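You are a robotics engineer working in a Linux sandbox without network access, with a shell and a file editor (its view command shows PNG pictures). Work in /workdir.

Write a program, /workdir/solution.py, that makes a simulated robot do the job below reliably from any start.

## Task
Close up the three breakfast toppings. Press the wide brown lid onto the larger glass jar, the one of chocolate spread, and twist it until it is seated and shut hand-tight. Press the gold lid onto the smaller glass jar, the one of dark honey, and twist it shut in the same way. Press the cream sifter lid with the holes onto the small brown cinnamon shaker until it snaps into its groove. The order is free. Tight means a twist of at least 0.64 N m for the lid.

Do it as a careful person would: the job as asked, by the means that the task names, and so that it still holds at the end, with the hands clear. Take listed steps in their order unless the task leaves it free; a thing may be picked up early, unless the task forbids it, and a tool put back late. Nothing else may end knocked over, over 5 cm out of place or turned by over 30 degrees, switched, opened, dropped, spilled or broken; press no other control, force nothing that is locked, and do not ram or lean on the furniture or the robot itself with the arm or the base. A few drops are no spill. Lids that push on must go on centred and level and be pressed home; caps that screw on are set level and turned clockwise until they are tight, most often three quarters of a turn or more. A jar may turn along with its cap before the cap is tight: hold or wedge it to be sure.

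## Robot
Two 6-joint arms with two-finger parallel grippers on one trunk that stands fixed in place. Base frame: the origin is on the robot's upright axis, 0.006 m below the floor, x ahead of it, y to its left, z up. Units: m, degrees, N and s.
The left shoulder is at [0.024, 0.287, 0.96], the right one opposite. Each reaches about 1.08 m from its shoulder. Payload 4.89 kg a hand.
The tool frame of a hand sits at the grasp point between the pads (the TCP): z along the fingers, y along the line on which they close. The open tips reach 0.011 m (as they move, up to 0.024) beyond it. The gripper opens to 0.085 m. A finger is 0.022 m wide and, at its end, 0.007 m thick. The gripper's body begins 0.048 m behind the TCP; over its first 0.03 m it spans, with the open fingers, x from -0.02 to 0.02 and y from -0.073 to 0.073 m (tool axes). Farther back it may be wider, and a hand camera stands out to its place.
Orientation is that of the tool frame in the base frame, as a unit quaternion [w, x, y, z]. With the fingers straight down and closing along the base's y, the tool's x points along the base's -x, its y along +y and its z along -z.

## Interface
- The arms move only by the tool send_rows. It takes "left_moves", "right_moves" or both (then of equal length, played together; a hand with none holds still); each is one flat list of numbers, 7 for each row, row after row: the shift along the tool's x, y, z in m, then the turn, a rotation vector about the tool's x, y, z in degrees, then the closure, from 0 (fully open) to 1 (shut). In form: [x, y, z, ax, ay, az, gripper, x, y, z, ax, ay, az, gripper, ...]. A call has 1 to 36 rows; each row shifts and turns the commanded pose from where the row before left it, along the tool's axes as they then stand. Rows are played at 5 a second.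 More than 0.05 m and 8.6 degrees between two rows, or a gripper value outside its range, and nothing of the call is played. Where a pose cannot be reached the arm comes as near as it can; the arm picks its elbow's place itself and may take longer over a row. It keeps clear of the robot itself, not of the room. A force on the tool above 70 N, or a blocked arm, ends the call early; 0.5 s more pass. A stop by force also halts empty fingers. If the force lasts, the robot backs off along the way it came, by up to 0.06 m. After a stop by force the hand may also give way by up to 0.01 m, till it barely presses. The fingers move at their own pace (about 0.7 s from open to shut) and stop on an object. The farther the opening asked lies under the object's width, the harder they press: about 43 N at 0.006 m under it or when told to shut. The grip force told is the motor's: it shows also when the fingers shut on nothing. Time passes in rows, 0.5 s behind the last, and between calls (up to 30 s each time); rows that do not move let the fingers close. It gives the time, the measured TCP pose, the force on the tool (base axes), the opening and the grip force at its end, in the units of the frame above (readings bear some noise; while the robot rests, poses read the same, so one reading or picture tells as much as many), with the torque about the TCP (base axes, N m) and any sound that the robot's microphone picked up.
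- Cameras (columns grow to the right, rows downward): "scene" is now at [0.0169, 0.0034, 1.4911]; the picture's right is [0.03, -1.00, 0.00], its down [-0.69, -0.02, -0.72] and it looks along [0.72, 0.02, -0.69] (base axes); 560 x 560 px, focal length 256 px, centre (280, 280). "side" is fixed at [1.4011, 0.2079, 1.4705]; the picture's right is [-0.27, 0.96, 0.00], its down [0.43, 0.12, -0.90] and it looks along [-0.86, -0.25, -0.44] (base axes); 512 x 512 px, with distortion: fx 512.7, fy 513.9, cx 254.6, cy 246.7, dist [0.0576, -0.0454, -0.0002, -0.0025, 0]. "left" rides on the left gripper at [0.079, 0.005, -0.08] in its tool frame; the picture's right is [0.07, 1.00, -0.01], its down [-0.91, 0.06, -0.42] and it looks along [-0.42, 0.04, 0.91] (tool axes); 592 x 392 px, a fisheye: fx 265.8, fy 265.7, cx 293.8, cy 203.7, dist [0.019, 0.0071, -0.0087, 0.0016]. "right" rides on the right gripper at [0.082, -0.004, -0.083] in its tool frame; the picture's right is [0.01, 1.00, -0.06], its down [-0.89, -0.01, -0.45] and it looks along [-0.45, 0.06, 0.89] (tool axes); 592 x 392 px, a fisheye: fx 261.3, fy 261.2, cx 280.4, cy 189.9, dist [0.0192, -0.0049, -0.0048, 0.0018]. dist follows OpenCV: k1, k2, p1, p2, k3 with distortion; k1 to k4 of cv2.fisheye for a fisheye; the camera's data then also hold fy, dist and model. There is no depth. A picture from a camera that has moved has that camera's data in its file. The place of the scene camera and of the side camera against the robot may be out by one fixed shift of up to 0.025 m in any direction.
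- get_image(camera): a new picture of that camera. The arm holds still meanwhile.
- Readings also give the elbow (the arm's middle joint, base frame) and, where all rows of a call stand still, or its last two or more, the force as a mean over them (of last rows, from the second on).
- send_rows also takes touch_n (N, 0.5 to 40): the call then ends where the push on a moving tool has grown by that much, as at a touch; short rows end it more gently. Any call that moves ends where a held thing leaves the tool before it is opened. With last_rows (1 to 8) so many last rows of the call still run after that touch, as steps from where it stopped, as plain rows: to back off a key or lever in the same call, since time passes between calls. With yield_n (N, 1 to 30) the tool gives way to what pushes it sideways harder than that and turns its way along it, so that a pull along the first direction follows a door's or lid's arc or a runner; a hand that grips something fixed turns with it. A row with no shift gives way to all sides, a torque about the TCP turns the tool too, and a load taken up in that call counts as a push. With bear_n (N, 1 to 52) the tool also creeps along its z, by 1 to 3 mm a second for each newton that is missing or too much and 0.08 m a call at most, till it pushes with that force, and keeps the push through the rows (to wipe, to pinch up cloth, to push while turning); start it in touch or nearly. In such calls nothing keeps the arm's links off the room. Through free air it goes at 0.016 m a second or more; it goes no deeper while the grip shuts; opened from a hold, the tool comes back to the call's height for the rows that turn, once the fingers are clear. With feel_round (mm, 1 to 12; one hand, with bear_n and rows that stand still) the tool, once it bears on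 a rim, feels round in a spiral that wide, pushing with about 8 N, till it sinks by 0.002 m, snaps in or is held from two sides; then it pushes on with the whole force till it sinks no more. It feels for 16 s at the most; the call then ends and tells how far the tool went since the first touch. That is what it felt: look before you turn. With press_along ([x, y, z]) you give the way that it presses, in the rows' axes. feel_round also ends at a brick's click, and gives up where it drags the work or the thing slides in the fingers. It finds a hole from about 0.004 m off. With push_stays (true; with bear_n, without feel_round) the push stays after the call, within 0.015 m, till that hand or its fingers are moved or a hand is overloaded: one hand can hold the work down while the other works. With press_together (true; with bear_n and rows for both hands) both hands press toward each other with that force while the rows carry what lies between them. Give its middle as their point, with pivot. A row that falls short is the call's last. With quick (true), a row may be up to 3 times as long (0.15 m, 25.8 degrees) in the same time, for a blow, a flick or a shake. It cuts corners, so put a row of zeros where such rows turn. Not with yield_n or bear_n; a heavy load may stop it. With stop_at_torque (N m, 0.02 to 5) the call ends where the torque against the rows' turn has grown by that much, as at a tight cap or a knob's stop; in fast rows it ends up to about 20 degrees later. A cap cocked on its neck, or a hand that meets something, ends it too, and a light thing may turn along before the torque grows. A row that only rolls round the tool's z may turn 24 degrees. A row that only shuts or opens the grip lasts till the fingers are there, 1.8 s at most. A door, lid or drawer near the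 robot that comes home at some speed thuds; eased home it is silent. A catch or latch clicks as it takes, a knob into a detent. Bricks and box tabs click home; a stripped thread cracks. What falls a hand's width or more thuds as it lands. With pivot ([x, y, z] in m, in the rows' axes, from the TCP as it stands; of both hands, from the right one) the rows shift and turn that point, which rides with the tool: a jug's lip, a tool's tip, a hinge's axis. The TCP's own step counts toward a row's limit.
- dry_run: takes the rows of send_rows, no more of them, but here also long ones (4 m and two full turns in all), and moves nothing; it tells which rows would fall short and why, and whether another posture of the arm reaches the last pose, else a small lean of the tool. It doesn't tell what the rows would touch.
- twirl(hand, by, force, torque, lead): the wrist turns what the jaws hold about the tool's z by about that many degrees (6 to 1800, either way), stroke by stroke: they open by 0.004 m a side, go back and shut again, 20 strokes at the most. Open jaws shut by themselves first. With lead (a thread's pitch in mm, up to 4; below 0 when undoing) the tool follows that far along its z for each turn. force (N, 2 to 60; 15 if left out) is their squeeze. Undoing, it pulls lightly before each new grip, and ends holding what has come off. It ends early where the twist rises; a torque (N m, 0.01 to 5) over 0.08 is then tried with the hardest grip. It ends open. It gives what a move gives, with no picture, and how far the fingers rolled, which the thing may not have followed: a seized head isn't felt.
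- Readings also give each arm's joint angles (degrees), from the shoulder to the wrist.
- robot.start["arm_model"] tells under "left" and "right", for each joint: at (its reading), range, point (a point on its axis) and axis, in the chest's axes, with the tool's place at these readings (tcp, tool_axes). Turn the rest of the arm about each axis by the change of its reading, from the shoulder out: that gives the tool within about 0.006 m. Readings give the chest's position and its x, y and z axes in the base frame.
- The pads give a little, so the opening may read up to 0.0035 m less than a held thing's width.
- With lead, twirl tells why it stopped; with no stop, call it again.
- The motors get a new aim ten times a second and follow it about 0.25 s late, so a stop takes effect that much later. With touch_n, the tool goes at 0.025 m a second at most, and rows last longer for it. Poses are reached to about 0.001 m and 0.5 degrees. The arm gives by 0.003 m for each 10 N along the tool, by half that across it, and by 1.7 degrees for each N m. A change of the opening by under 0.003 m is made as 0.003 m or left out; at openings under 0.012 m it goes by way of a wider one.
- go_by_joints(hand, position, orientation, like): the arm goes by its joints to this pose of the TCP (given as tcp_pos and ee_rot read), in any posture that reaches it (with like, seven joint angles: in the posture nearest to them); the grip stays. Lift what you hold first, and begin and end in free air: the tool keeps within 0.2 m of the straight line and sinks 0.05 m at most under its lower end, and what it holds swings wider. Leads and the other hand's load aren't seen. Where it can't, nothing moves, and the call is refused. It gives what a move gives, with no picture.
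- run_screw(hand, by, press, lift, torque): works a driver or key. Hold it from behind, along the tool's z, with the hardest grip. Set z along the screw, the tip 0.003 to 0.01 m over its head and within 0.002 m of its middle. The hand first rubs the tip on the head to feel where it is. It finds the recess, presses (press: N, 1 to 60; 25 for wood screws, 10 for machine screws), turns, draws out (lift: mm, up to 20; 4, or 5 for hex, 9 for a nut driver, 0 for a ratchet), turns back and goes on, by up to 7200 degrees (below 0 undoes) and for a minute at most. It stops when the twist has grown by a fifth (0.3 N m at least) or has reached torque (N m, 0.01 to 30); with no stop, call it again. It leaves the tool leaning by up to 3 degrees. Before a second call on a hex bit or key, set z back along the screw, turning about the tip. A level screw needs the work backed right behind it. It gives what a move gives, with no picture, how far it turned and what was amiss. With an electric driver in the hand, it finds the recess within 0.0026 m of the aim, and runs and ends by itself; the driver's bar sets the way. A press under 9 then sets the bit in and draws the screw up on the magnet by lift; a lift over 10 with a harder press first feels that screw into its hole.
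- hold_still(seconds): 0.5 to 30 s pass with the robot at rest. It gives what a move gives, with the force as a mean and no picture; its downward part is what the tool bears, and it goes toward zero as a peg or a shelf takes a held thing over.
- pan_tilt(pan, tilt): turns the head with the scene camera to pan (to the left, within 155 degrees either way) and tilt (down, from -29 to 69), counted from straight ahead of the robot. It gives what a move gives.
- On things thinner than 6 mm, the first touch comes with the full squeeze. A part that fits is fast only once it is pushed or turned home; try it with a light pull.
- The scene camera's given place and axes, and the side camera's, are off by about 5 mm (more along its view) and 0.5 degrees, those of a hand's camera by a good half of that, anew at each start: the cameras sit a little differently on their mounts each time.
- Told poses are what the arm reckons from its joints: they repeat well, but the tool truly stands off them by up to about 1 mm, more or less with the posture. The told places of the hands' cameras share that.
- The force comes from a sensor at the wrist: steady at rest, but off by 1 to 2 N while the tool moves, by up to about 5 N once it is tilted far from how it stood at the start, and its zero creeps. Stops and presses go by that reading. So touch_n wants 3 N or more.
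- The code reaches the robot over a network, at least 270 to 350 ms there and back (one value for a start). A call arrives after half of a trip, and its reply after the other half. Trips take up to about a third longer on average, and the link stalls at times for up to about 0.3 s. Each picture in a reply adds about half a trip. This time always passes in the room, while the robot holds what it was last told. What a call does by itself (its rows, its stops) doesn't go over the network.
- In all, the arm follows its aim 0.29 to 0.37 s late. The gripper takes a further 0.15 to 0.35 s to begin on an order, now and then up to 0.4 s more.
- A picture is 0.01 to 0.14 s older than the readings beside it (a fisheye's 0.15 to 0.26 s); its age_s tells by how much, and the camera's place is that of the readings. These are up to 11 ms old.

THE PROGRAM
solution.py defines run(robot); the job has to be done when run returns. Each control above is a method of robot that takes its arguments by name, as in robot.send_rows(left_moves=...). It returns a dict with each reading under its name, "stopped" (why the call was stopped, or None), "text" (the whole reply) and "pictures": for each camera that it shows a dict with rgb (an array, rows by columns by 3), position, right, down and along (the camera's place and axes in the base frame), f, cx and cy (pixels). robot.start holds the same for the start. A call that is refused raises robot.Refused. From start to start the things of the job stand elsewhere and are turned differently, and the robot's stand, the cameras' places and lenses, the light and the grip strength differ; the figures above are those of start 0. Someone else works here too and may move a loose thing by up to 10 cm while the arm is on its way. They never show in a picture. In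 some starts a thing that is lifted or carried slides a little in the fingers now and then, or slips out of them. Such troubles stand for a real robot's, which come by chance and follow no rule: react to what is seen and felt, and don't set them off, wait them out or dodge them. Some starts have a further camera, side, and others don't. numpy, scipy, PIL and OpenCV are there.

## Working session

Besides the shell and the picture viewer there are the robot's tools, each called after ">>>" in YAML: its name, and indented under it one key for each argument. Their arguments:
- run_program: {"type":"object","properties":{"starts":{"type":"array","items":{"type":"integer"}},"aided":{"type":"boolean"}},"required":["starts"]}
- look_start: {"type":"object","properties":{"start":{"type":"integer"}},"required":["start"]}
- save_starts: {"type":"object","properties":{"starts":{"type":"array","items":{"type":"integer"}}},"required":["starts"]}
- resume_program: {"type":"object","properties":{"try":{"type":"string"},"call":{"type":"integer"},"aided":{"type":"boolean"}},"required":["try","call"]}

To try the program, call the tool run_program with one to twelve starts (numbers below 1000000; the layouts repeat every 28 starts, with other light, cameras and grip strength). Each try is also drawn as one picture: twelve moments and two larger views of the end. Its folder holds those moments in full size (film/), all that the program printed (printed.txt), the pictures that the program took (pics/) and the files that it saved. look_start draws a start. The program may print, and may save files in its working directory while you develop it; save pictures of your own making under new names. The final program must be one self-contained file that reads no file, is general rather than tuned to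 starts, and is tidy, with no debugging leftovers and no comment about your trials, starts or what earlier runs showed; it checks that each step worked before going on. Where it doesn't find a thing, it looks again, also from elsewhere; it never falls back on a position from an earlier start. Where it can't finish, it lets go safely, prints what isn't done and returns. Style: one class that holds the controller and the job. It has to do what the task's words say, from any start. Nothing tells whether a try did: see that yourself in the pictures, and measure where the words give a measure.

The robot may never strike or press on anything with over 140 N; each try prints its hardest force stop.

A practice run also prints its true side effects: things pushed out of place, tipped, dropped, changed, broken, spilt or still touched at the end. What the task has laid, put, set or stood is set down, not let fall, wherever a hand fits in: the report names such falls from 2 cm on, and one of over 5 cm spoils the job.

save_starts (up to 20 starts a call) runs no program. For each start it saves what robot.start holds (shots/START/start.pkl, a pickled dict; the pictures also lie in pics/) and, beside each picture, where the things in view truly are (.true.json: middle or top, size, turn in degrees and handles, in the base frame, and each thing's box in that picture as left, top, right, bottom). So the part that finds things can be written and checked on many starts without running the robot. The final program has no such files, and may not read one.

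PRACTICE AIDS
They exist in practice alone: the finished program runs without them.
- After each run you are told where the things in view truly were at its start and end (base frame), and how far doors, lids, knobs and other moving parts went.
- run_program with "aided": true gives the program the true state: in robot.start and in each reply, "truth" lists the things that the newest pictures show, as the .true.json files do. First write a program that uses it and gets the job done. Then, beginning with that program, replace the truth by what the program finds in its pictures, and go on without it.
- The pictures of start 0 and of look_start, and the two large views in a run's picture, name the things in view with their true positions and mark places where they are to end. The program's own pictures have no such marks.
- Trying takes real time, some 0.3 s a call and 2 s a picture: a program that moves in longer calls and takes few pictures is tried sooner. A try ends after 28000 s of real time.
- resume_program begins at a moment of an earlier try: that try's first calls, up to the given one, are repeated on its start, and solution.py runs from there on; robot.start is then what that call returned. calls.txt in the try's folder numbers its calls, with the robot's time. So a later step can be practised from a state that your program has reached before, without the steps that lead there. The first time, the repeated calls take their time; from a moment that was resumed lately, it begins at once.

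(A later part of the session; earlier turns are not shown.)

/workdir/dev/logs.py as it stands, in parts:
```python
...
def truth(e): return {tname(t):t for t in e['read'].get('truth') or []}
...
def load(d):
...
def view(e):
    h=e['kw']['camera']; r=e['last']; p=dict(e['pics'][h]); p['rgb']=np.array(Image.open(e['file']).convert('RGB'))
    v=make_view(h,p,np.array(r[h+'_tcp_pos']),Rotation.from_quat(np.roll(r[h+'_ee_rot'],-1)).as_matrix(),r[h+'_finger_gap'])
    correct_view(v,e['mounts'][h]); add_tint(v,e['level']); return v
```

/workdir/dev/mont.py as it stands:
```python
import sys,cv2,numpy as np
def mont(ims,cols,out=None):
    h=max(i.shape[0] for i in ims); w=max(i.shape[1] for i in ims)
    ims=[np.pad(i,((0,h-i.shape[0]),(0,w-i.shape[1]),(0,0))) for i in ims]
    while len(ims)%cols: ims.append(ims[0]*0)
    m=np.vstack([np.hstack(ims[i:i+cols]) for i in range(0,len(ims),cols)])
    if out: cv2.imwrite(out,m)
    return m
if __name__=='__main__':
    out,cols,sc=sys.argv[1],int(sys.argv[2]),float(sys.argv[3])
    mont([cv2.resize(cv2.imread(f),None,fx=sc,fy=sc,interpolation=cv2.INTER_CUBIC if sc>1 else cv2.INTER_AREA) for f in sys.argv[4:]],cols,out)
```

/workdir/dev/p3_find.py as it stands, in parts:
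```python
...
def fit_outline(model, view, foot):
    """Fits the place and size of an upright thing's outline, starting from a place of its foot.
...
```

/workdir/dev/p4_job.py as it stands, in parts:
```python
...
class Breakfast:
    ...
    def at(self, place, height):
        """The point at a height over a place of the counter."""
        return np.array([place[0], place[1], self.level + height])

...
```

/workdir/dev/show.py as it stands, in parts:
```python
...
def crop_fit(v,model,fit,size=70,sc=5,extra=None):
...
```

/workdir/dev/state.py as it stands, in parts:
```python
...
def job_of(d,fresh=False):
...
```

```bash
cd /workdir/dev; cat p1_cam.py p2_map.py
```

```text
"""Closes the chocolate-spread jar, the honey jar and the cinnamon shaker.

The hand cameras are calibrated on the speckled counter, which also gives the counter's height
and a map of what stands on it. Each jar is held from the side by the left hand while the right
hand sets its lid on and twists it tight. The sifter lid is pressed on until it snaps.
Lengths are in metres and angles in degrees.
"""
import itertools
from types import SimpleNamespace

import cv2
import numpy as np
from scipy import ndimage
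from scipy.optimize import least_squares, minimize
from scipy.spatial.transform import Rotation

HANDS = ("left", "right")
UP = np.array([0.0, 0.0, 1.0])
FULL_GAP = 0.085


# ---------------------------------------------------------------- geometry

def turned(vector):
    """Rotation matrix of a rotation vector."""
    return Rotation.from_rotvec(np.asarray(vector, float), degrees=True).as_matrix()


def turn_between(first, second):
    """Rotation vector, in the first frame's axes, that leads to the second frame."""
    return Rotation.from_matrix(first.T @ second).as_rotvec(degrees=True)


def toward(heading):
    """Level unit vector of a heading."""
    angle = np.radians(heading)
    return np.stack([np.cos(angle), np.sin(angle), np.zeros_like(angle)], -1)


def heading_of(vector):
    return float(np.degrees(np.arctan2(vector[1], vector[0])))


def near_angle(angle, middle):
    """The same direction, within half a turn of a middle."""
    return middle + (angle - middle + 180.0) % 360.0 - 180.0


def top_frame(heading, lean=0.0, lean_heading=None):
    """Fingers down, with the camera behind the hand and looking toward the heading.

    The fingers may lean toward a second heading, or else toward the camera's side.
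    """
    swing = turned(lean * toward((heading + 180.0 if lean_heading is None else lean_heading) - 90.0))
    return swing @ np.column_stack([-toward(heading), toward(heading + 90.0), -UP])


def side_frame(heading):
    """Fingers nearly level toward the heading, with the camera on top."""
    return top_frame(heading + 180.0, 75.0)


def swing_and_heading(frame):
    """Splits a frame into the fingers' lean, as a rotation vector, and a top frame's heading."""
    axis = np.cross(-UP, frame[:, 2])
    sine = np.linalg.norm(axis) + 1e-12
    swing = axis / sine * np.degrees(np.arctan2(sine, -frame[2, 2]))
    return swing, heading_of(-(turned(-swing) @ frame)[:, 0])


def box_points(xs, ys, zs, spacing):
    """Points that fill a box."""
    lines = [np.linspace(a, b, int(np.ceil(abs(b - a) / spacing)) + 1) for a, b in (xs, ys, zs)]
    return np.stack(np.meshgrid(*lines, indexing="ij"), -1).reshape(-1, 3)


def tip_reach(gap):
    """How far the fingertips reach beyond the TCP at an opening."""
    return float(np.interp(gap, [0.0, 0.045, 0.06, 0.07, 0.0765, 0.085],
                           [0.024, 0.0225, 0.0198, 0.017, 0.0146, 0.011]))


def gripper_boxes(gap):
    """The gripper as boxes in the tool frame: palm, then pad and links of each finger."""
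    half, tip = gap / 2, tip_reach(gap)
    boxes = [((-0.02, 0.02), (-0.042, 0.042), (-0.09, -0.046))]
    for side in (-1, 1):
        boxes += [((-0.011, 0.011), (side * half, side * (half + 0.013)), (tip - 0.038, tip)),
                  ((-0.018, 0.018), (side * half, side * (half + 0.03)), (-0.09, tip - 0.04)),
                  ((-0.019, 0.019), (side * (half - 0.012), side * half), (-0.09, tip - 0.05))]
    return boxes


def level_grid(xs, ys, z):
    """Points of a level grid; rows follow x and columns y."""
    x, y = np.meshgrid(xs, ys, indexing="ij")
    return np.stack([x, y, np.full_like(x, z)], -1).astype(np.float32)


# ---------------------------------------------------------------- cameras

def lens_curve(view, angle):
    square = angle * angle
    k = view.dist
    return angle * (1 + square * (k[0] + square * (k[1] + square * (k[2] + square * k[3]))))


def project(view, points):
    """Pixels at which a view shows points of the base frame."""
    kind = points.dtype
    local = (points - view.position.astype(kind)) @ view.axes.astype(kind)
    off = np.hypot(local[..., 0], local[..., 1]) + 1e-9
    angle = np.minimum(np.arctan2(off, local[..., 2]), 1.45)
    bent = np.tan(angle) if view.dist is None else lens_curve(view, angle)
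    return view.centre.astype(kind) + view.focal.astype(kind) * local[..., :2] * (bent / off)[..., None]


def rays(view, pixels):
    """Unit rays of pixels, in the camera's own axes."""
    flat = (pixels - view.centre) / view.focal
    bent = np.linalg.norm(flat, axis=-1, keepdims=True) + 1e-9
    angle = np.arctan(bent)
    if view.dist is not None:
        for _ in range(8):
            angle += bent - lens_curve(view, angle)
    return np.concatenate([flat / bent * np.sin(angle), np.cos(angle)], -1)


def sample(image, pixels):
    """Values of an image at pixels that come as a two-dimensional array."""
    return cv2.remap(image, pixels.astype(np.float32), None, cv2.INTER_LINEAR)


def make_view(camera, picture, tcp=None, tool=None, gap=None):
    """A picture with its camera's data and a mask of the pixels that show the room."""
    fisheye = picture.get("model") == "fisheye"
    view = SimpleNamespace(
        camera=camera, rgb=np.asarray(picture["rgb"], np.float32), tcp=tcp, tool=tool, gap=gap,
        told_position=np.array(picture["position"], float),
        told_axes=np.column_stack([picture["right"], picture["down"], picture["along"]]),
        focal=np.array([picture["f"], picture.get("fy", picture["f"])], float),
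        centre=np.array([picture["cx"], picture["cy"]], float),
        dist=[float(k) for k in picture["dist"]] if fisheye else None)
    correct_view(view, np.zeros(6))
    return view


def corrected_pose(view, mount):
    """The camera's place and axes with the shift and turn of its mount applied."""
    return view.told_position + view.told_axes @ mount[:3], view.told_axes @ turned(mount[3:])


def correct_view(view, mount):
    view.position, view.axes = corrected_pose(view, mount)
    seen = np.ones(view.rgb.shape[:2], np.uint8)
    if view.dist is not None:
        rows, columns = np.indices(seen.shape)
        off_centre = np.hypot(columns - view.centre[0], rows - view.centre[1]) / view.focal[0]
        seen[off_centre > 1.09] = 0
    if view.tcp is not None:
        for box in gripper_boxes(view.gap):
            corners = project(view, view.tcp + box_points(*box, 0.02) @ view.tool.T)
            cv2.fillConvexPoly(seen, cv2.convexHull(corners.round().astype(np.int32)), 0)
    margin = 5 if mount.any() else 21
    view.seen = cv2.erode(seen, np.ones((margin, margin), np.uint8), borderValue=0).astype(np.float32)


def blur(image, sigma):
    return cv2.GaussianBlur(image, (0, 0), sigma)


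def speckle(view, grid, fine, coarse):
    """The counter's pattern on a level grid as a view shows it, and where it shows it."""
    pixels = project(view, grid)
    shade = np.log(sample(view.rgb.mean(2), pixels) + 25.0)
    distance = np.linalg.norm(grid - view.position.astype(np.float32), axis=-1)
    steep = view.position[2] - grid[..., 2] > 0.4 * distance
    return blur(shade, fine) - blur(shade, coarse), (sample(view.seen, pixels) > 0.99) & steep


def rough_counter_height(views):
    """The level at which the views agree best on what they show."""
    lowest = min(view.position[2] for view in views)
    levels = np.arange(lowest - 0.65, lowest - 0.15, 0.004)
    scores = []
    for level in levels:
        grid = level_grid(np.arange(0.35, 0.9, 0.004), np.arange(-0.5, 0.5, 0.004), level)
        patterns = [speckle(view, grid, 1.2, 5.0) for view in views]
        signs = [np.tanh(pattern / 0.05) * ndimage.binary_erosion(shown, iterations=4)
                 for pattern, shown in patterns]
        scores.append(sum((a * b).sum() for a, b in itertools.combinations(signs, 2)))
    return float(levels[np.argmax(scores)])


def match_counter(views, level, search):
    """Spots of the counter that two views both show, as (view, view, rays, rays)."""
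    cell, half = 0.00125, 12
    grid = level_grid(np.arange(0.33, 1.05, cell), np.arange(-0.62, 0.62, cell), level)
    patterns = [speckle(view, grid, 0.9, 5.0) for view in views]
    reach = half + search
    inside = [ndimage.minimum_filter(shown, 2 * reach + 1, mode="constant") for _, shown in patterns]
    matches = []
    for i, j in itertools.combinations(range(len(views)), 2):
        pairs = []
        for row, column in np.argwhere((inside[i] & inside[j])[::20, ::20]) * 20:
            patch = patterns[i][0][row - half:row + half + 1, column - half:column + half + 1]
            field = patterns[j][0][row - reach:row + reach + 1, column - reach:column + reach + 1]
            fit = cv2.matchTemplate(field, patch, cv2.TM_CCOEFF_NORMED)
            _, best, _, (c, r) = cv2.minMaxLoc(fit)
            if best > 0.8 and 0 < r < 2 * search and 0 < c < 2 * search:
                shift = [r - search + peak_offset(*fit[r - 1:r + 2, c]),
                         c - search + peak_offset(*fit[r, c - 1:c + 2]), 0.0]
                pairs.append((grid[row, column], grid[row, column] + cell * np.array(shift)))
        if len(pairs) >= 6:
            pairs = np.array(pairs, float)
            matches.append((i, j, rays(views[i], project(views[i], pairs[:, 0])),
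                            rays(views[j], project(views[j], pairs[:, 1]))))
    return matches


def peak_offset(before, peak, after):
    """Where a parabola through three neighbouring values peaks, in steps from the middle one."""
    return 0.5 * (before - after) / np.minimum(before - 2 * peak + after, -1e-9)


def calibrate(views, level, touched=False):
    """Fits both camera mounts and the counter's height; also gives the median misfit."""
    def misfits(values):
        poses = []
        for view, play in zip(views, values[13:].reshape(-1, 3)):
            first = 6 * HANDS.index(view.camera)
            position, axes = corrected_pose(view, values[first:first + 6] * scale)
            poses.append((position + 0.001 * play, axes))

        def on_counter(index, directions):
            position, axes = poses[index]
            lines = directions @ axes.T
            return position[:2] + lines[:, :2] * (0.001 * values[12] - position[2]) / lines[:, 2:]

        errors = [(on_counter(i, a) - on_counter(j, b)).ravel() / 0.0004 for i, j, a, b in matches]
        return np.concatenate(errors)

    def cost(values):
        errors = misfits(values)
        return np.concatenate([np.sign(errors) * np.sqrt(np.log1p(errors ** 2)),
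                               values[:12], [(values[12] - told) * 100.0 * touched], values[13:] * 8.0])

    scale = np.array([0.001] * 3 + [0.1] * 3)
    told = 1000 * level
    values = np.concatenate([np.zeros(12), [told], np.zeros(3 * len(views))])
    for search in (5,) if touched else (18, 5):
        matches = match_counter(views, level, search)
        if not matches:
            return None, level, np.inf
        values = least_squares(cost, values, max_nfev=30).x
        level = 0.001 * values[12]
        mounts = {hand: values[6 * i:6 * i + 6] * scale for i, hand in enumerate(HANDS)}
        for view in views:
            correct_view(view, mounts[view.camera])
    return mounts, level, 0.0004 * float(np.median(np.abs(misfits(values))))
from p1_cam import *  # dev


# ---------------------------------------------------------------- what stands on the counter

MAP_CELL = 0.005
MAP_X = np.arange(0.3, 1.1, MAP_CELL)
MAP_Y = np.arange(-0.65, 0.65, MAP_CELL)
MAP_Z = np.arange(0.0, 0.25, MAP_CELL)
MAP_PLACES = level_grid(MAP_X, MAP_Y, 0.0)[..., :2]
MAP_TOP = 0.16


def bare_counter(views, level):
    """For each view, the cells of the counter whose pattern another view confirms."""
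    cell = 0.00125
    xs, ys = np.arange(0.3, 1.2, cell), np.arange(-0.7, 0.7, cell)
    grid = level_grid(xs, ys, level)
    patterns = [speckle(view, grid, 1.1, 2.2) for view in views]
    signs = [np.tanh(pattern / 0.015) for pattern, _ in patterns]
    powers = [blur(sign ** 2, 3.5) for sign in signs]
    masks = np.zeros((len(views),) + grid.shape[:2], np.uint8)
    for i, j in itertools.combinations(range(len(views)), 2):
        if np.linalg.norm((views[i].position - views[j].position)[:2]) > 0.1:
            likeness = 2 * blur(signs[i] * signs[j], 3.5) / (powers[i] + powers[j] + 0.2)
            agree = ((likeness > 0.55) & patterns[i][1] & patterns[j][1]).astype(np.uint8)
            masks[[i, j]] |= cv2.morphologyEx(agree, cv2.MORPH_OPEN, round_kernel(8))
    patches, _ = ndimage.label(masks.any(0))
    counter = (np.bincount(patches.ravel())[patches] * cell ** 2 > 0.004) & (patches > 0)
    return masks * counter, np.array([xs[0], ys[0]]), cell


def round_kernel(radius):
    return cv2.getStructuringElement(cv2.MORPH_ELLIPSE, (2 * radius + 1, 2 * radius + 1))


def island_weights(views, level):
    """How much each cell of the map looks like the middle of a small thing on the counter."""
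    masks, corner, cell = bare_counter(views, level)
    bare = sample(masks.max(0), ((MAP_PLACES - corner) / cell)[..., ::-1]).astype(np.float32)
    around, within = (cv2.filter2D(bare, -1, ring_kernel(*ring)) for ring in ((0.05, 0.09), (0.0, 0.02)))
    return np.clip(0.3 + 2.0 * around, 0.0, 1.0) * (1.0 - 0.7 * within)


def ring_kernel(inner, outer):
    """Takes the mean over a ring of map cells."""
    offsets = np.arange(-20, 21) * MAP_CELL
    distance = np.hypot(offsets[:, None], offsets)
    ring = (distance >= inner) & (distance <= outer)
    return (ring / ring.sum()).astype(np.float32)


def front_edge(free):
    """The x of the counter's straight front edge in each column of the map."""
    ys, xs = MAP_Y[free.any(0)], MAP_X[free.argmax(0)[free.any(0)]]
    lines = [np.polyfit(ys[[i, j]], xs[[i, j]], 1) for i, j in itertools.combinations(range(0, len(ys), 8), 2)]
    return np.polyval(max(lines, key=lambda line: (np.abs(np.polyval(line, ys) - xs) < 0.006).sum()), MAP_Y)


def clutter_map(views, level, known):
    """Maps the counter, where it is free, and an upper bound of the heights of what stands on it.

    Space is free where bare counter shows through it. The known things, given as
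    (place, radius), are left out.
    """
    masks, corner, cell = bare_counter(views, level)
    free = sample(masks.max(0), ((MAP_PLACES - corner) / cell)[..., ::-1])
    inland = MAP_X[:, None] > front_edge(free) + 0.02
    for place, radius in known:
        free[np.linalg.norm(MAP_PLACES - place, axis=-1) < radius + 0.015] = 1
    free = cv2.morphologyEx(free, cv2.MORPH_CLOSE, round_kernel(1)) * inland
    solid = (1 - free) * inland
    overhang = cv2.dilate(solid, round_kernel(3))
    heights = np.zeros(free.shape, np.float32)
    for height in np.arange(0.0, MAP_TOP, MAP_CELL):
        solid = cv2.dilate(solid, round_kernel(1)) & overhang
        for view, mask in zip(views, masks):
            above = view.position[2] - level
            if above > height + 0.03:
                ends = view.position[:2] + (MAP_PLACES - view.position[:2]) * above / (above - height)
                solid[sample(mask, ((ends - corner) / cell)[..., ::-1]) > 0] = 0
        solid = cv2.morphologyEx(solid, cv2.MORPH_OPEN, round_kernel(1 if height < 0.025 else 3))
        heights[solid > 0] = height + MAP_CELL
    return inland, free > 0, heights


def look_up(table, points):
    """Values of a flat or a spatial map at points, whose heights count from the counter."""
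    corner = np.array([MAP_X[0], MAP_Y[0], 0.0])[:table.ndim]
    cells = np.rint((points[..., :table.ndim] - corner) / MAP_CELL).astype(int)
    return table[tuple(np.moveaxis(np.clip(cells, 0, np.array(table.shape) - 1), -1, 0))]


def distance_field(heights):
    """The distance from the mapped things, for each cell of the space over the counter."""
    return ndimage.distance_transform_edt(MAP_Z >= heights[..., None], sampling=MAP_CELL)


def hand_body(gap):
    """Balls that stand for a hand with its camera and wrist: centres in the tool frame, radii."""
    camera = ((0.06, 0.1), (-0.02, 0.02), (-0.115, -0.075))
    corners = np.concatenate([box_points(*box, 0.022) for box in gripper_boxes(gap) + [camera]])
    wrist = np.outer(np.arange(0.11, 0.29, 0.02), -UP)
    return np.concatenate([corners, wrist]), np.repeat([0.0, 0.042], [len(corners), len(wrist)])


def hand_room(field, positions, frame, gap=FULL_GAP):
    """How far a hand keeps from the things, for TCP positions counted from the counter."""
    centres, radii = hand_body(gap)
    return (look_up(field, positions[..., None, :] + centres @ frame.T) - radii).min(-1)


def way_costs(toll, start):
    """The least cost of a way from a cell to each cell of a grid, given each cell's toll."""
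    costs = np.full(toll.shape, np.inf)
    costs[start] = 0.0
    for _ in range(2 * len(toll)):
        padded = np.pad(costs, 1, constant_values=np.inf)
        for i, j in itertools.product(range(3), repeat=2):
            if (i, j) != (1, 1):
                before = padded[i:i + toll.shape[0], j:j + toll.shape[1]]
                costs = np.minimum(costs, before + np.hypot(i - 1, j - 1) * toll)
    return costs


def cheapest_way(costs, goal):
    """The cells of the cheapest way to a goal."""
    padded = np.pad(costs, 1, constant_values=np.inf)
    way = [goal]
    while costs[way[-1]] > 0:
        i, j = way[-1]
        step = np.unravel_index(padded[i:i + 3, j:j + 3].argmin(), (3, 3))
        way.append((i + step[0] - 1, j + step[1] - 1))
    return way[::-1]
```

```bash
cd /workdir/dev; cat p3_find.py; cat p9_log.py build.py
```

```text
from p2_map import *  # dev


# ---------------------------------------------------------------- finding the round things

def looks(circles, tints, glass=False, edge=0.35):
    """How a round thing looks from above.

    The circles (radius, height) make its outline. The first bounds the coloured disc; in glass,
    the others narrow the sight of it. A tint is brightness, redness and yellowness, as logarithms
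    against the counter, with spreads. The outline lies where the tint has faded to `edge`.
    """
    return SimpleNamespace(circles=np.array(circles), tints=np.array(tints, np.float32), glass=glass, edge=edge)


def job_things():
    """The vessels, each with its lid, in nominal sizes.

    width is what the fingers find, grip the TCP's height over the foot, and overlap how far
    a shut lid reaches under the rim.
    """
    def thing(name, radius, height, width, **more):
        return SimpleNamespace(name=name, radius=radius, height=height, width=width, place=None, **more)

    def vessel(*sizes, **more):
        return thing(*sizes, home=None, lid_on=False, turn=0.0, shut=False, **more)

    sifter = thing("sifter lid", 0.033, 0.015, 0.061, grip=0.0265, overlap=0.0045, looks=looks(
        [(0.0295, 0.0142), (0.0333, 0.0015)], [((0.6, 0.16, 0.08), (0.25, 0.11, 0.1))]))
    brown = thing("brown lid", 0.037, 0.02, 0.073, grip=0.02, overlap=0.016, looks=looks(
        [(0.0362, 0.019), (0.0367, 0.0)], [((-0.03, 0.23, 0.19), (0.22, 0.06, 0.1))]))
    gold = thing("gold lid", 0.03, 0.014, 0.0595, grip=0.0225, overlap=0.01, looks=looks(
        [(0.0293, 0.013), (0.0298, 0.0)], [((0.0, 0.11, 0.56), (0.35, 0.08, 0.16))]))
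    shaker = vessel("cinnamon shaker", 0.0315, 0.0465, 0.062, lid=sifter, looks=looks(
        [(0.028, 0.046)], [((-1.2, 0.4, 0.23), (0.35, 0.14, 0.2))], edge=0.75))
    chocolate = vessel("chocolate-spread jar", 0.039, 0.11, 0.0775, lid=brown, grip=0.054, looks=looks(
        [(0.0345, 0.06), (0.0295, 0.095), (0.0295, 0.11)],
        [((-1.1, 0.5, 0.45), (0.25, 0.08, 0.15)), ((-0.65, 0.32, 0.18), (0.22, 0.13, 0.2)),
         ((-0.42, 0.12, 0.02), (0.22, 0.07, 0.07))], glass=True))
    honey = vessel("honey jar", 0.035, 0.096, 0.0695, lid=gold, grip=0.047, looks=looks(
        [(0.031, 0.045), (0.0232, 0.083), (0.0232, 0.096)],
        [((-1.1, 0.34, -0.05), (0.25, 0.16, 0.08)), ((-0.62, 0.07, -0.05), (0.22, 0.06, 0.06))], glass=True))
    return shaker, chocolate, honey


COUNTER_SPREAD = np.array([0.3, 0.04, 0.07], np.float32)
AROUND = toward(np.arange(0.0, 360.0, 3.0))


def add_tint(view, level):
    """Gives a view the tint of each of its pixels."""
    shade = np.log(view.rgb + 10.0)
    tint = np.stack([shade.mean(2), shade[..., 0] - shade[..., 1], shade[..., 1] - shade[..., 2]], -1)
    grid = level_grid(np.arange(0.46, 1.0, 0.005), np.arange(-0.55, 0.5, 0.005), level)
    pixels = project(view, grid)
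    distance = np.where(sample(view.seen, pixels) > 0.99, np.linalg.norm(grid - view.position, axis=-1), np.inf)
    view.tint = tint - np.median(sample(tint, pixels)[distance <= 2 * distance.min()], axis=0)


def likeness(model, tint):
    """How well tints fit a thing, from 0 to 1."""
    misses = [(((tint - np.float32(mean)) / np.float32(spread)) ** 2).sum(-1) for mean, spread in model.tints]
    return np.exp(-0.25 * np.min(misses, axis=0))


def candidates(model, views, level, allowed):
    """The likeliest places of a thing, best first; `allowed` weighs the cells of the map."""
    radius, height = model.circles[0]
    grid = level_grid(MAP_X, MAP_Y, level + height)
    inner, outer = ring_kernel(0.0, 0.9 * radius), ring_kernel(1.25 * radius, 1.7 * radius)
    total, weight = 0.0, 0.15
    for view in views:
        pixels = project(view, grid)
        seen = sample(view.seen, pixels)
        like = sample(blur(likeness(model, view.tint), 1.5), pixels) * seen
        steep = (view.position[2] - grid[..., 2]) / np.linalg.norm(grid - view.position, axis=-1)
        total += steep ** 4 * cv2.filter2D(like, -1, inner - 0.7 * outer)
        weight += steep ** 4 * cv2.filter2D(seen, -1, inner)
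    score = total / weight * allowed
    places = []
    while score.max() > 0.1 and len(places) < 3:
        places.append(MAP_PLACES[np.unravel_index(score.argmax(), score.shape)].astype(float))
        score[np.linalg.norm(MAP_PLACES - places[-1], axis=-1) < 0.05] = 0.0
    return places


def outline(model, foot, eye, grow):
    """Points of an upright thing's outline as seen from a place, one for each direction around it."""
    radii, heights = model.circles.T
    spread = (radii - (AROUND @ (eye - foot))[:, None]) / (eye[2] - foot[2] - heights)
    which = spread.argmin(1) if model.glass else spread.argmax(1)
    return foot + AROUND * (radii[which, None] + grow) + heights[which, None] * UP


def edges_near(model, view, points, width):
    """The nearest strong edge on the line through each point: its offset and its strength."""
    offsets = np.arange(-0.012, 0.01201, 0.0002)
    pixels = project(view, points[:, None] + offsets[:, None] * AROUND[:, None])
    tint = sample(view.tint, pixels) / COUNTER_SPREAD
    own = np.median(tint[:, 20:45], axis=(0, 1))
    share = ndimage.gaussian_filter1d(tint @ own / (own @ own + 1e-6), 0.8, 0, mode="wrap")
    strength = np.maximum(-ndimage.gaussian_filter1d(np.tanh((share - model.edge) / 0.3), 2.5, 1, order=1), 0.0)
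    strength *= sample(view.seen, pixels) > 0.99
    rows = np.arange(len(points))
    peaks = strength * (strength == ndimage.maximum_filter1d(strength, 3, axis=1))
    best = 1 + (np.sqrt(peaks) * np.exp(-0.5 * (offsets / width) ** 2))[:, 1:-1].argmax(1)
    fine = np.clip(peak_offset(*(strength[rows, best + i] for i in (-1, 0, 1))), -0.5, 0.5)
    return offsets[best] + 0.0002 * fine, strength[rows, best]


def fit_outline(model, view, foot):
    """Fits the place and size of an upright thing's outline, starting from a place of its foot.

    In the result, grow is the change of the radius and support the share that lies on an edge.
    """
    def posed(values):
        return foot + np.r_[0.02 * values[:2], 0.0], view.position, 0.001 * values[2]

    def misses(values):
        return ((outline(model, *posed(values)) - view.position) * normals).sum(1)

    def cost(values):
        errors = misses(values) / (0.3 * width)
        return np.concatenate([weights * np.sign(errors) * np.sqrt(np.log1p(errors ** 2)), values])

    values = np.zeros(3)
    for width in (0.006, 0.004, 0.002, 0.0012, 0.001):
        points = outline(model, *posed(values))
        offsets, strength = edges_near(model, view, points, width)
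        normals = np.cross(points + offsets[:, None] * AROUND - view.position, np.cross(UP, AROUND))
        normals /= (normals * AROUND).sum(1, keepdims=True)
        weights = np.clip(strength / 0.08, 0.0, 1.0)
        values = least_squares(cost, values, method="lm").x
    place, _, grow = posed(values)
    fit = SimpleNamespace(foot=place, grow=grow, support=np.mean(weights * (np.abs(misses(values)) < 0.0007)))
    fit.edges, fit.weights = points + offsets[:, None] * AROUND, weights  # dbg
    return fit


def picture_slide(before, after, border):
    """By how many pixels what lies within a border has moved up or down between two views."""
    def grain(view):
        shade = blur(np.log(view.rgb.mean(2) + 10.0), 1.0)
        down, right = np.gradient(shade)
        slope = right + 1j * down
        return slope ** 2 / (np.abs(slope) ** 2 + 0.02 ** 2)

    inside = cv2.fillConvexPoly(np.zeros_like(before.seen), border.round().astype(np.int32), 1.0) * before.seen
    first, second = grain(before) * inside, grain(after)
    shifts = np.arange(-20, 21)
    fits = np.array([(first.conj() * np.roll(second, -shift, 0)).real.sum(1) for shift in shifts])
    halves = np.split(fits, [int(border[:, 1].mean())], axis=1)
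    return max(abs(shifts[half.sum(1).argmax()]) for half in halves)


import pickle, traceback
_run = run
class Logged:
    def __init__(s, robot):
        s._r = robot; s.start = robot.start; s.Refused = robot.Refused; s.log = []; s.note('start', {}, robot.start)
    def note(s, name, kw, r):
        import sys
        f = sys._getframe(2); st = []; job = None
        while f:
            o = f.f_locals.get('self')
            if type(o).__name__ == 'Breakfast':
                job = o
                if f.f_code.co_name not in ('call', 'play', 'run'): st.append(f.f_code.co_name)
            f = f.f_back
        e = dict(name=name, kw=kw, where=st[::-1], read={k: v for k, v in r.items() if k not in ('pictures', 'text')},
                 pics={c: {k: v for k, v in p.items() if k != 'rgb'} for c, p in r.get('pictures', {}).items()})
        if job and name == 'get_image': e.update(level=job.level, mounts=dict(job.mounts), places={t.name: t.place for t in job.things})
        s.log.append(e)
    def __getattr__(s, name):
        def call(**kw):
            r = getattr(s._r, name)(**kw); s.note(name, kw, r); return r
        return call
def run(robot):
    L = Logged(robot)
    try: _run(L)
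    except Exception: print(traceback.format_exc()[-700:])
    finally: pickle.dump(L.log, open('log.pkl', 'wb'))
import sys,re
mode=sys.argv[1] if len(sys.argv)>1 else 'dev'
out=[]
for p in ('p1_cam','p2_map','p3_find','p4_job'):
    for l in open(f'/workdir/dev/{p}.py'):
        if l.rstrip().endswith('# dev') or (mode=='final' and l.rstrip().endswith('# dbg')): continue
        out.append(l)
if mode!='final': out.append(open('/workdir/dev/p9_log.py').read())
if len(sys.argv)>2: out.append(open(sys.argv[2]).read())
open('/workdir/solution.py','w').write(''.join(out))
compile(''.join(out),'s','exec'); print(len(''.join(out).split('\n')),'lines')
```

```bash
cd /workdir/dev; sed -n 285,440p p4_job.py
```

```text
                place = next(iter(candidates(thing.looks, [view], self.level, nearby)), guess)
                if np.linalg.norm(place - guess) < 0.015:
                    return None
            guess = place
        return None

    def guesses(self, thing, views):
        """Where a thing may stand: on the counter, with bare counter round it."""
        return candidates(thing.looks, views, self.level, self.unclaimed(thing) * island_weights(views, self.level))

    def find(self, hand, thing, frame=None, height=TRAVEL_HEIGHT, views=None):
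        """Measures where a thing stands now; where it isn't as expected, looks round for it."""
        def trials():
            if thing.place is not None:
                yield thing.place
            if views:
                yield from self.guesses(thing, views)
            yield from self.guesses(thing, self.look_round(hand, 0.02))

        for guess in trials():
            thing.place = self.close_look(hand, thing, guess, [] if frame is None else [frame], height)
            if thing.place is not None:
                return
        raise RuntimeError(f"the {thing.name} is not to be seen")

    def touch_counter(self, hand, free):
        """The counter's height as the fingertips feel it on a bare spot."""
        room = np.minimum(ndimage.distance_transform_edt(free, MAP_CELL), 0.09)
        points = np.dstack([MAP_PLACES, np.full(free.shape, self.level + TRAVEL_HEIGHT)])
        merit = room * self.reaches(hand, points, top_frame(0.0), 0.72)
        merit -= 0.02 * np.linalg.norm(points - self.position(hand), axis=-1)
        place = MAP_PLACES[np.unravel_index(merit.argmax(), merit.shape)]
        field = self.room_field()
        frame = top_frame(max(range(165, -30, -15),
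                              key=lambda heading: min(hand_room(field, np.r_[place, 0.011], top_frame(heading)), 0.04)))
        self.travel(hand, self.at(place, TRAVEL_HEIGHT), frame)
        self.move(hand, self.at(place, 0.03), frame=frame, pace=0.03)
        if not self.feel(hand, self.at(place, -0.005), frame, pace=0.0015, force=4.0):
            raise RuntimeError("the counter is not where the cameras put it")
        level = self.position(hand)[2] - tip_reach(FULL_GAP)
        self.rise(hand, TRAVEL_HEIGHT)
        return level

    def survey(self):
        """Calibrates the hand cameras, measures the counter and maps what stands on it."""
        pictures = self.robot.start["pictures"]
        first = [self.view_of(hand, pictures[hand]) for hand in HANDS]
        self.eyes = {view.camera: view.tool.T @ (view.position - view.tcp) for view in first}
        self.level = rough_counter_height(first + [make_view("scene", pictures["scene"])])
        self.rest("right")
        views = self.look_round("left")
        self.rest("left")
        views += self.look_round("right")
        self.adopt_calibration(views, touched=False)
        weights = island_weights(views, self.level)
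        for thing in self.things:
            thing.place = next(iter(candidates(thing.looks, views, self.level, self.unclaimed(thing) * weights)), None)
            if thing.looks.glass:
                self.find("right", thing, views=views)
        known = [(thing.place, thing.radius) for thing in self.standing()]
        self.counter, self.free, heights = clutter_map(views + self.close_views, self.level, known)
        self.clutter = distance_field(heights)
        self.level = self.touch_counter("right", self.free & (self.room_field()[..., 0] > 0))
        self.adopt_calibration(views, touched=True)

    def adopt_calibration(self, views, touched):
        mounts, level, misfit = calibrate(views, self.level, touched)
        if misfit > 0.001:
            raise RuntimeError("the hand cameras do not agree on the counter")
        self.mounts, self.level = mounts, level
        self.eyes = {view.camera: view.tool.T @ (view.position - view.tcp) for view in views}

    # ------------------------------------------------------------ handling lids

    def plan_lid(self, hand, vessel):
        """The frame and height for taking a lid to its vessel by a short and low way, clear of things."""
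        lid = vessel.lid
        with_vessel, without = self.room_field(lid), self.room_field(lid, vessel)
        low = vessel.height + lid.grip + 0.008
        plans = []
        for heading in range(-160, 171, 10):
            frame = top_frame(heading)
            beside = self.camera_over(hand, vessel.place, low, frame)[:2]
            way = np.c_[np.r_[np.linspace(lid.place, beside, 12), np.linspace(beside, vessel.place, 6)], np.zeros(18)]
            if self.reaches(hand, way + (self.level + TRAVEL_HEIGHT) * UP, frame).all():
                passing = np.minimum(hand_room(without, way + low * UP, frame, lid.width),
                                     look_up(without, way + vessel.height * UP) - lid.radius)
                rooms = np.array([hand_room(with_vessel, way[0] + lid.grip * UP, frame),
                                  hand_room(without, way[-1] + (vessel.height - lid.overlap + lid.grip) * UP, frame),
                                  passing.min(), look_up(with_vessel, way[:12]).min() - 0.01])
                cost = (0.025 - rooms).clip(0) @ [20.0, 20.0, 2.0, 3.0] + np.linalg.norm(beside - lid.place)
                plans.append((cost, frame, low if passing.min() > min(0.01, passing[-1] - 0.003) else TRAVEL_HEIGHT))
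        if not plans:
            raise RuntimeError(f"the {lid.name} or its place is out of reach")
        return min(plans, key=lambda plan: plan[0])[1:]

    def pick_lid(self, hand, lid, frame):
        """Grips a lid on the counter and measures how it sits in the fingers."""
        self.travel(hand, self.at(lid.place, TRAVEL_HEIGHT), frame)
        self.confirm(hand, lid, 0.012)
        self.move(hand, self.at(lid.place, lid.height + 0.035), frame=frame, pace=0.03)
        self.confirm(hand, lid, 0.005)
        if self.feel(hand, self.at(lid.place, lid.grip), frame):
            raise RuntimeError(f"the fingers met something beside the {lid.name}")
        self.shut(hand, lid)
        view = self.look(hand)
        fit = fit_outline(lid.looks, view, self.at(view.tcp, 0.0))
        foot = view.tool.T @ (fit.foot - view.tcp)
        print("|picked", lid.name, round(self.heading(hand)), np.round(foot * 1000, 1), round(fit.support, 2), end=" ")  # dbg
        if fit.support < 0.35 or np.linalg.norm(foot[:2]) > 0.004:
            raise RuntimeError(f"the {lid.name} sits badly in the fingers")
        self.loads[hand] = SimpleNamespace(lid=lid, view=view, foot=foot)

    def check_load(self, hand):
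        """Checks that the lid still sits in the fingers as it was gripped."""
        load = self.loads[hand]
        border = outline(load.lid.looks, load.view.tcp + load.view.tool @ load.foot, load.view.position, 0.001)
        if picture_slide(load.view, self.look(hand), project(load.view, border)) > 2:
            raise RuntimeError(f"the {load.lid.name} slid in the fingers")

    def depth(self, hand, vessel):
        """How far the held lid reaches under its vessel's rim."""
        return vessel.height - self.height(hand) - (self.frame(hand) @ self.loads[hand].foot)[2]

    def set_lid_on(self, hand, vessel):
        """Fetches a vessel's lid and lowers it, level and centred, over the rim."""
        lid = vessel.lid
        self.sounds.clear()
        self.find(hand, lid, LOOKING_FRAMES[hand])
        frame, height = self.plan_lid(hand, vessel)
        self.pick_lid(hand, lid, frame)
        frame = self.loads[hand].view.tool
        self.move(hand, self.at(lid.place, height), self.camera_over(hand, vessel.place, height, frame), pace=0.02)
        self.confirm(hand, vessel, 0.01)
        over_rim = self.at(vessel.place, vessel.height + 0.006) - frame @ self.loads[hand].foot
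        self.move(hand, self.at(over_rim, height), over_rim, frame=frame, pace=0.02)
        self.check_load(hand)
        if not self.nudge(hand, *[-0.0015 * UP] * 18, touch_n=4.0):
            raise RuntimeError(f"the {vessel.name} is not under the lid")
        print("|depth", round(self.depth(hand, vessel) * 1000, 1), end=" ")  # dbg
        if self.depth(hand, vessel) < 0.45 * lid.overlap:
            self.tap_in(hand, vessel)

    def tap_in(self, hand, vessel):
        """Taps a lid that sits on the rim and steps toward the contact, till it drops over the rim."""
        rim, step = self.height(hand), np.zeros(3)
        for _ in range(14):
            self.nudge(hand, (rim + 0.002 - self.height(hand) + 0.003 * step.any()) * UP, 0 * UP, step, 0 * UP)
            unloaded = self.moment(hand)
            self.nudge(hand, *[(rim - 0.003 - self.height(hand)) / 3 * UP] * 3, 0 * UP, 0 * UP)
            step = np.cross(UP, self.moment(hand) - unloaded)
            print("|tap", np.round(step[:2], 2), end=" ")  # dbg
            if self.height(hand) < rim - 0.0018 or self.heard("snap"):
                return
            step *= 0.0008 / (np.linalg.norm(step) + 1e-9)
        raise RuntimeError(f"the {vessel.lid.name} does not go over the rim")
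```

```bash
cd /workdir/dev; cat logs.py show.py tail.py ed.py state.py; ls ../runs | tail -12; cat ../runs/015_start7*/printed.txt
```

```text
import pickle,glob,os,sys,json
from p4_job import *
from mont import mont
from PIL import Image
np.set_printoptions(precision=4,suppress=True,linewidth=200)
NAMES={'choc spread jar':'choc','honey jar':'honey','cinnamon shaker':'shaker','sifter lid':'sifter'}
def tname(t):
    if t['name']=='lid': return 'brown' if max(t['size'])>0.067 else 'gold'
    return NAMES.get(t['name'],t['name'])
def truth(e): return {tname(t):t for t in e['read'].get('truth') or []}
def bgr(a): return np.clip(a[...,::-1],0,255).astype('u1').copy()
def load(d):
    L=pickle.load(open(d+'/log.pkl','rb'))
    files=[f for f in sorted(glob.glob(d+'/pics/*.png')) if not os.path.basename(f).startswith('000')]
    G=[e for e in L if e['name']=='get_image']
    files=files[len(files)-len(G):] if len(files)>=len(G) else files
    for e,f in zip(G,files): e['file']=f
    last=None
    for i,e in enumerate(L):
        e['i']=i
        if 'left_tcp_pos' in e['read']: last=e['read']
        e['last']=last
    return L
def view(e):
    h=e['kw']['camera']; r=e['last']; p=dict(e['pics'][h]); p['rgb']=np.array(Image.open(e['file']).convert('RGB'))
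    v=make_view(h,p,np.array(r[h+'_tcp_pos']),Rotation.from_quat(np.roll(r[h+'_ee_rot'],-1)).as_matrix(),r[h+'_finger_gap'])
    correct_view(v,e['mounts'][h]); add_tint(v,e['level']); return v
from logs import *
def crop_fit(v,model,fit,size=70,sc=5,extra=None):
    pts=outline(model,fit.foot,v.position,fit.grow)
    px=project(v,pts); c=px.mean(0); size=int(max(size,np.ptp(px,axis=0).max()*0.65))
    sc=350/size
    M=np.array([[sc,0,-(c[0]-size)*sc],[0,sc,-(c[1]-size)*sc]])
    im=cv2.warpAffine(bgr(v.rgb),M,(700,700),flags=cv2.INTER_CUBIC)
    def dots(P,col):
        for p in project(v,P): cv2.circle(im,tuple(np.rint(M@np.r_[p,1]).astype(int)),1,col,-1)
    dots(pts,(0,255,0)); dots(fit.edges[fit.weights>0.3],(0,0,255))
    if extra is not None: dots(extra,(255,128,0))
    return im
from logs import *
L=load(glob.glob('../runs/'+sys.argv[1])[0]); a,b=int(sys.argv[2]),int(sys.argv[3]); names=sys.argv[4:]
for e in L[a:b or None]:
    r=e['read']; T=truth(e)
    if e['name']=='get_image': print(e['i'],'look',e['where'][-2],os.path.basename(e.get('file',''))); continue
    h='left' if 'left_moves' in e['kw'] or e['kw'].get('hand')=='left' else 'right'
    R=Rotation.from_quat(np.roll(r[h+'_ee_rot'],-1)).as_matrix()
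    c=lambda v,k=1,d=0:','.join(f'{x*k:.{d}f}' for x in v)
    print(e['i'],'/'.join(w for w in e['where'][-2:]),h[0].upper(),c(r[h+'_tcp_pos'],1000,1),'h%.0f'%swing_and_heading(R)[1],'F',c(r[h+'_wrist_force']),'M',c(r[h+'_moment'],1,2),'g%.1f'%(r[h+'_finger_gap']*1000),(r['stopped'] or '')[:30],r.get('heard',''),' '.join(f"{n}:{c(T[n]['centre'],1000)} y{T[n]['yaw']:.0f} t{T[n]['tilt']}" for n in names if n in T))
class F:
    def __init__(s,p): s.p=p; s.s=open(p).read()
    def rep(s,a,b):
        assert s.s.count(a)==1,(s.s.count(a),a[:70]); s.s=s.s.replace(a,b); s.save(); return s
    def fn(s,name,text):
        import re
        m=re.search(r'^( *)def '+name+r'\(',s.s,re.M); ind=m.group(1)
        n=re.search(r'\n+(?='+(r' {0,%d}'%len(ind))+r'\S)|\n*\Z',s.s[m.end():])
        s.s=s.s[:m.start()]+text.strip('\n')+s.s[m.end()+n.start():] if text else s.s[:m.start()]+s.s[m.end()+n.end():]
        s.save(); return s
    def save(s): open(s.p,'w').write(s.s)
from show import *
KEY=dict(zip(('sifter lid','brown lid','gold lid','cinnamon shaker','chocolate-spread jar','honey jar'),('sifter','brown','gold','shaker','choc','honey')))
def job_of(d,fresh=False):
    L=load(d); J=Breakfast(SimpleNamespace(start=L[0]['read'])); G=[e for e in L if e['name']=='get_image']
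    S=[e for e in G if 'survey' in e['where']]; after=[e for e in G if 'survey' not in e['where']][0]
    J.level,J.mounts=after['level'],after['mounts']
    for t in J.things: t.place=after['places'][t.name]
    if fresh or not os.path.exists(d+'/map.pkl'):
        for e in S: e['level'],e['mounts']=J.level,J.mounts
        V=[view(e) for e in S]
        pickle.dump((clutter_map(V,J.level,[(t.place,t.radius) for t in J.standing()]),{v.camera:v.tool.T@(v.position-v.tcp) for v in V}),open(d+'/map.pkl','wb'))
    (J.counter,J.free,J.heights),J.eyes=pickle.load(open(d+'/map.pkl','rb')); J.clutter=distance_field(J.heights)
    J.T={}
    for e in L[:S[-1]['i']]: J.T.update(truth(e))
    return J
def sideways(J): J.left_is_sideways,J.middle_heading['left']=True,135.
def pix(p,sc=2): return (int((0.65-p[1])/MAP_CELL*sc),int((1.1-p[0])/MAP_CELL*sc))
def draw(J,sc=2):
    im=np.zeros(J.free.shape+(3,),'u1'); im[J.free]=(90,90,90); h=J.heights
    im[h>0]=cv2.applyColorMap((h/0.16*255).astype('u1'),cv2.COLORMAP_JET)[h>0]
    im=cv2.resize(im[::-1,::-1],None,fx=sc,fy=sc,interpolation=cv2.INTER_NEAREST)
    for t in J.standing(): cv2.circle(im,pix(t.place,sc),int(t.radius/MAP_CELL*sc),(255,255,255),1)
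    for n,t in J.T.items():
        if n not in KEY.values() and 'size' in t and max(t['size'])<.2: cv2.circle(im,pix(t['centre'],sc),int(min(t['size'][:2])/2/MAP_CELL*sc),(255,0,255),1)
    return im
011_start40
012_start30
012_start33
013_start30
014_start0
014_start1
014_start4
014_start6
015_start0
015_start1
015_start13
015_start7
|picked sifter lid 40 [ 0.4  0.5 26.3] 0.69 |depth -0.1 |tap [ 0.17 -0.03] |tap [0.05 0.  ] |force 25.0 3.1 |force 40.0 4.2 |end depth 4.0 |heading -85.0 Setback: the brown lid is no longer where it was.
|carry [ 0.71 -0.1 ] [ 0.65 -0.16] 7 |carry [0.78 0.16] [ 0.78 -0.1 ] 27 |heading -45.0 |picked gold lid -110 [ 0.5  1.1 23.2] 0.5 |depth -0.2 |tap [-0.12  0.11] |tap [-0.03 -0.05] |pressed 7.5 |64:-0.01 |128:-0.01 |192:-0.01 |256:0.09 |274:1.10 |heading -85.0 |picked brown lid -70 [-0.6  0.7 20.4] 0.69 |depth 13.7 |pressed 13.7 |64:-0.02 |128:0.02 |192:0.02 |256:0.03 |274:1.33 |carry [ 0.78 -0.1 ] [0.78 0.16] 27 |carry [ 0.65 -0.16] [ 0.71 -0.1 ] 7 
```

```bash
cd /workdir/dev; cat > t21.py <<'E'
from state import *
ims=[]
for d in ('../runs/015_start7','../runs/015_start13'):
    L=load(d); J=job_of(d)
    G=[e for e in L if e['name']=='get_image' and 'close_jar' in e['where']]
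    for e in G[:6]:
        print(e['i'],e['where'][-3:],e['places']['brown lid'],{k:v['centre'] for k,v in truth(e).items() if k=='brown'})
    lid=J.jars[0].lid
    for e in G[:6]:
        if 'set_lid_on' in e['where']:
            v=view(e); f=fit_outline(lid.looks,v,J.at(e['places']['brown lid'],0)); print(e['i'],f.foot,f.grow,f.support,v.tcp)
            ims.append(crop_fit(v,lid.looks,f))
cv2.imwrite('/tmp/a.png',np.vstack([np.hstack((ims+[ims[0]*0]*3)[i:i+3]) for i in range(0,len(ims),3)]))
E
python t21.py
```

```text
65 ['find', 'close_look', 'look'] [ 0.6   -0.265] {'brown': [0.601, -0.264, 0.924]}
68 ['find', 'close_look', 'look'] [ 0.6   -0.265] {'brown': [0.601, -0.264, 0.924]}
70 ['pick_lid', 'confirm', 'look'] [ 0.6018 -0.2628] {'brown': [0.601, -0.264, 0.924]}
72 ['pick_lid', 'confirm', 'look'] [ 0.6017 -0.2626] {'brown': [0.601, -0.264, 0.924]}
80 ['find', 'close_look', 'look'] [ 0.6017 -0.2626] {}
82 ['carry_jar', 'confirm', 'look'] [ 0.6017 -0.2626] {'brown': [0.601, -0.264, 0.924]}
68 [ 0.6018 -0.2628  0.9133] -0.0011247185587680369 0.7700843 [ 0.5654 -0.3423  1.0732]
70 [ 0.6017 -0.2626  0.9133] -0.0007238420988961004 0.7725884 [ 0.601  -0.2625  1.0729]
72 [ 0.5929 -0.276   0.9133] 0.0014765124500640706 0.39078987 [ 0.6016 -0.2632  0.9682]
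61 ['find', 'close_look', 'look'] [ 0.655 -0.27 ] {'brown': [0.657, -0.273, 0.924]}
63 ['carry_jar', 'confirm', 'look'] [ 0.655 -0.27 ] {'brown': [0.657, -0.273, 0.924]}
67 ['bring_to_work', 'carry_jar', 'look'] [ 0.655 -0.27 ] {'brown': [0.657, -0.273, 0.924]}
70 ['bring_to_work', 'carry_jar', 'look'] [ 0.655 -0.27 ] {'brown': [0.657, -0.273, 0.924]}
76 ['find', 'close_look', 'look'] [ 0.655 -0.27 ] {'brown': [0.657, -0.273, 0.924]}
78 ['pick_lid', 'confirm', 'look'] [ 0.6584 -0.2711] {'brown': [0.657, -0.273, 0.924]}
76 [ 0.6584 -0.2711  0.9142] -0.0007342563601949485 0.76095587 [ 0.6157 -0.341   1.0734]
78 [ 0.6581 -0.2704  0.9142] -0.00029328489900240355 0.8651867 [ 0.6583 -0.271   1.0737]
```

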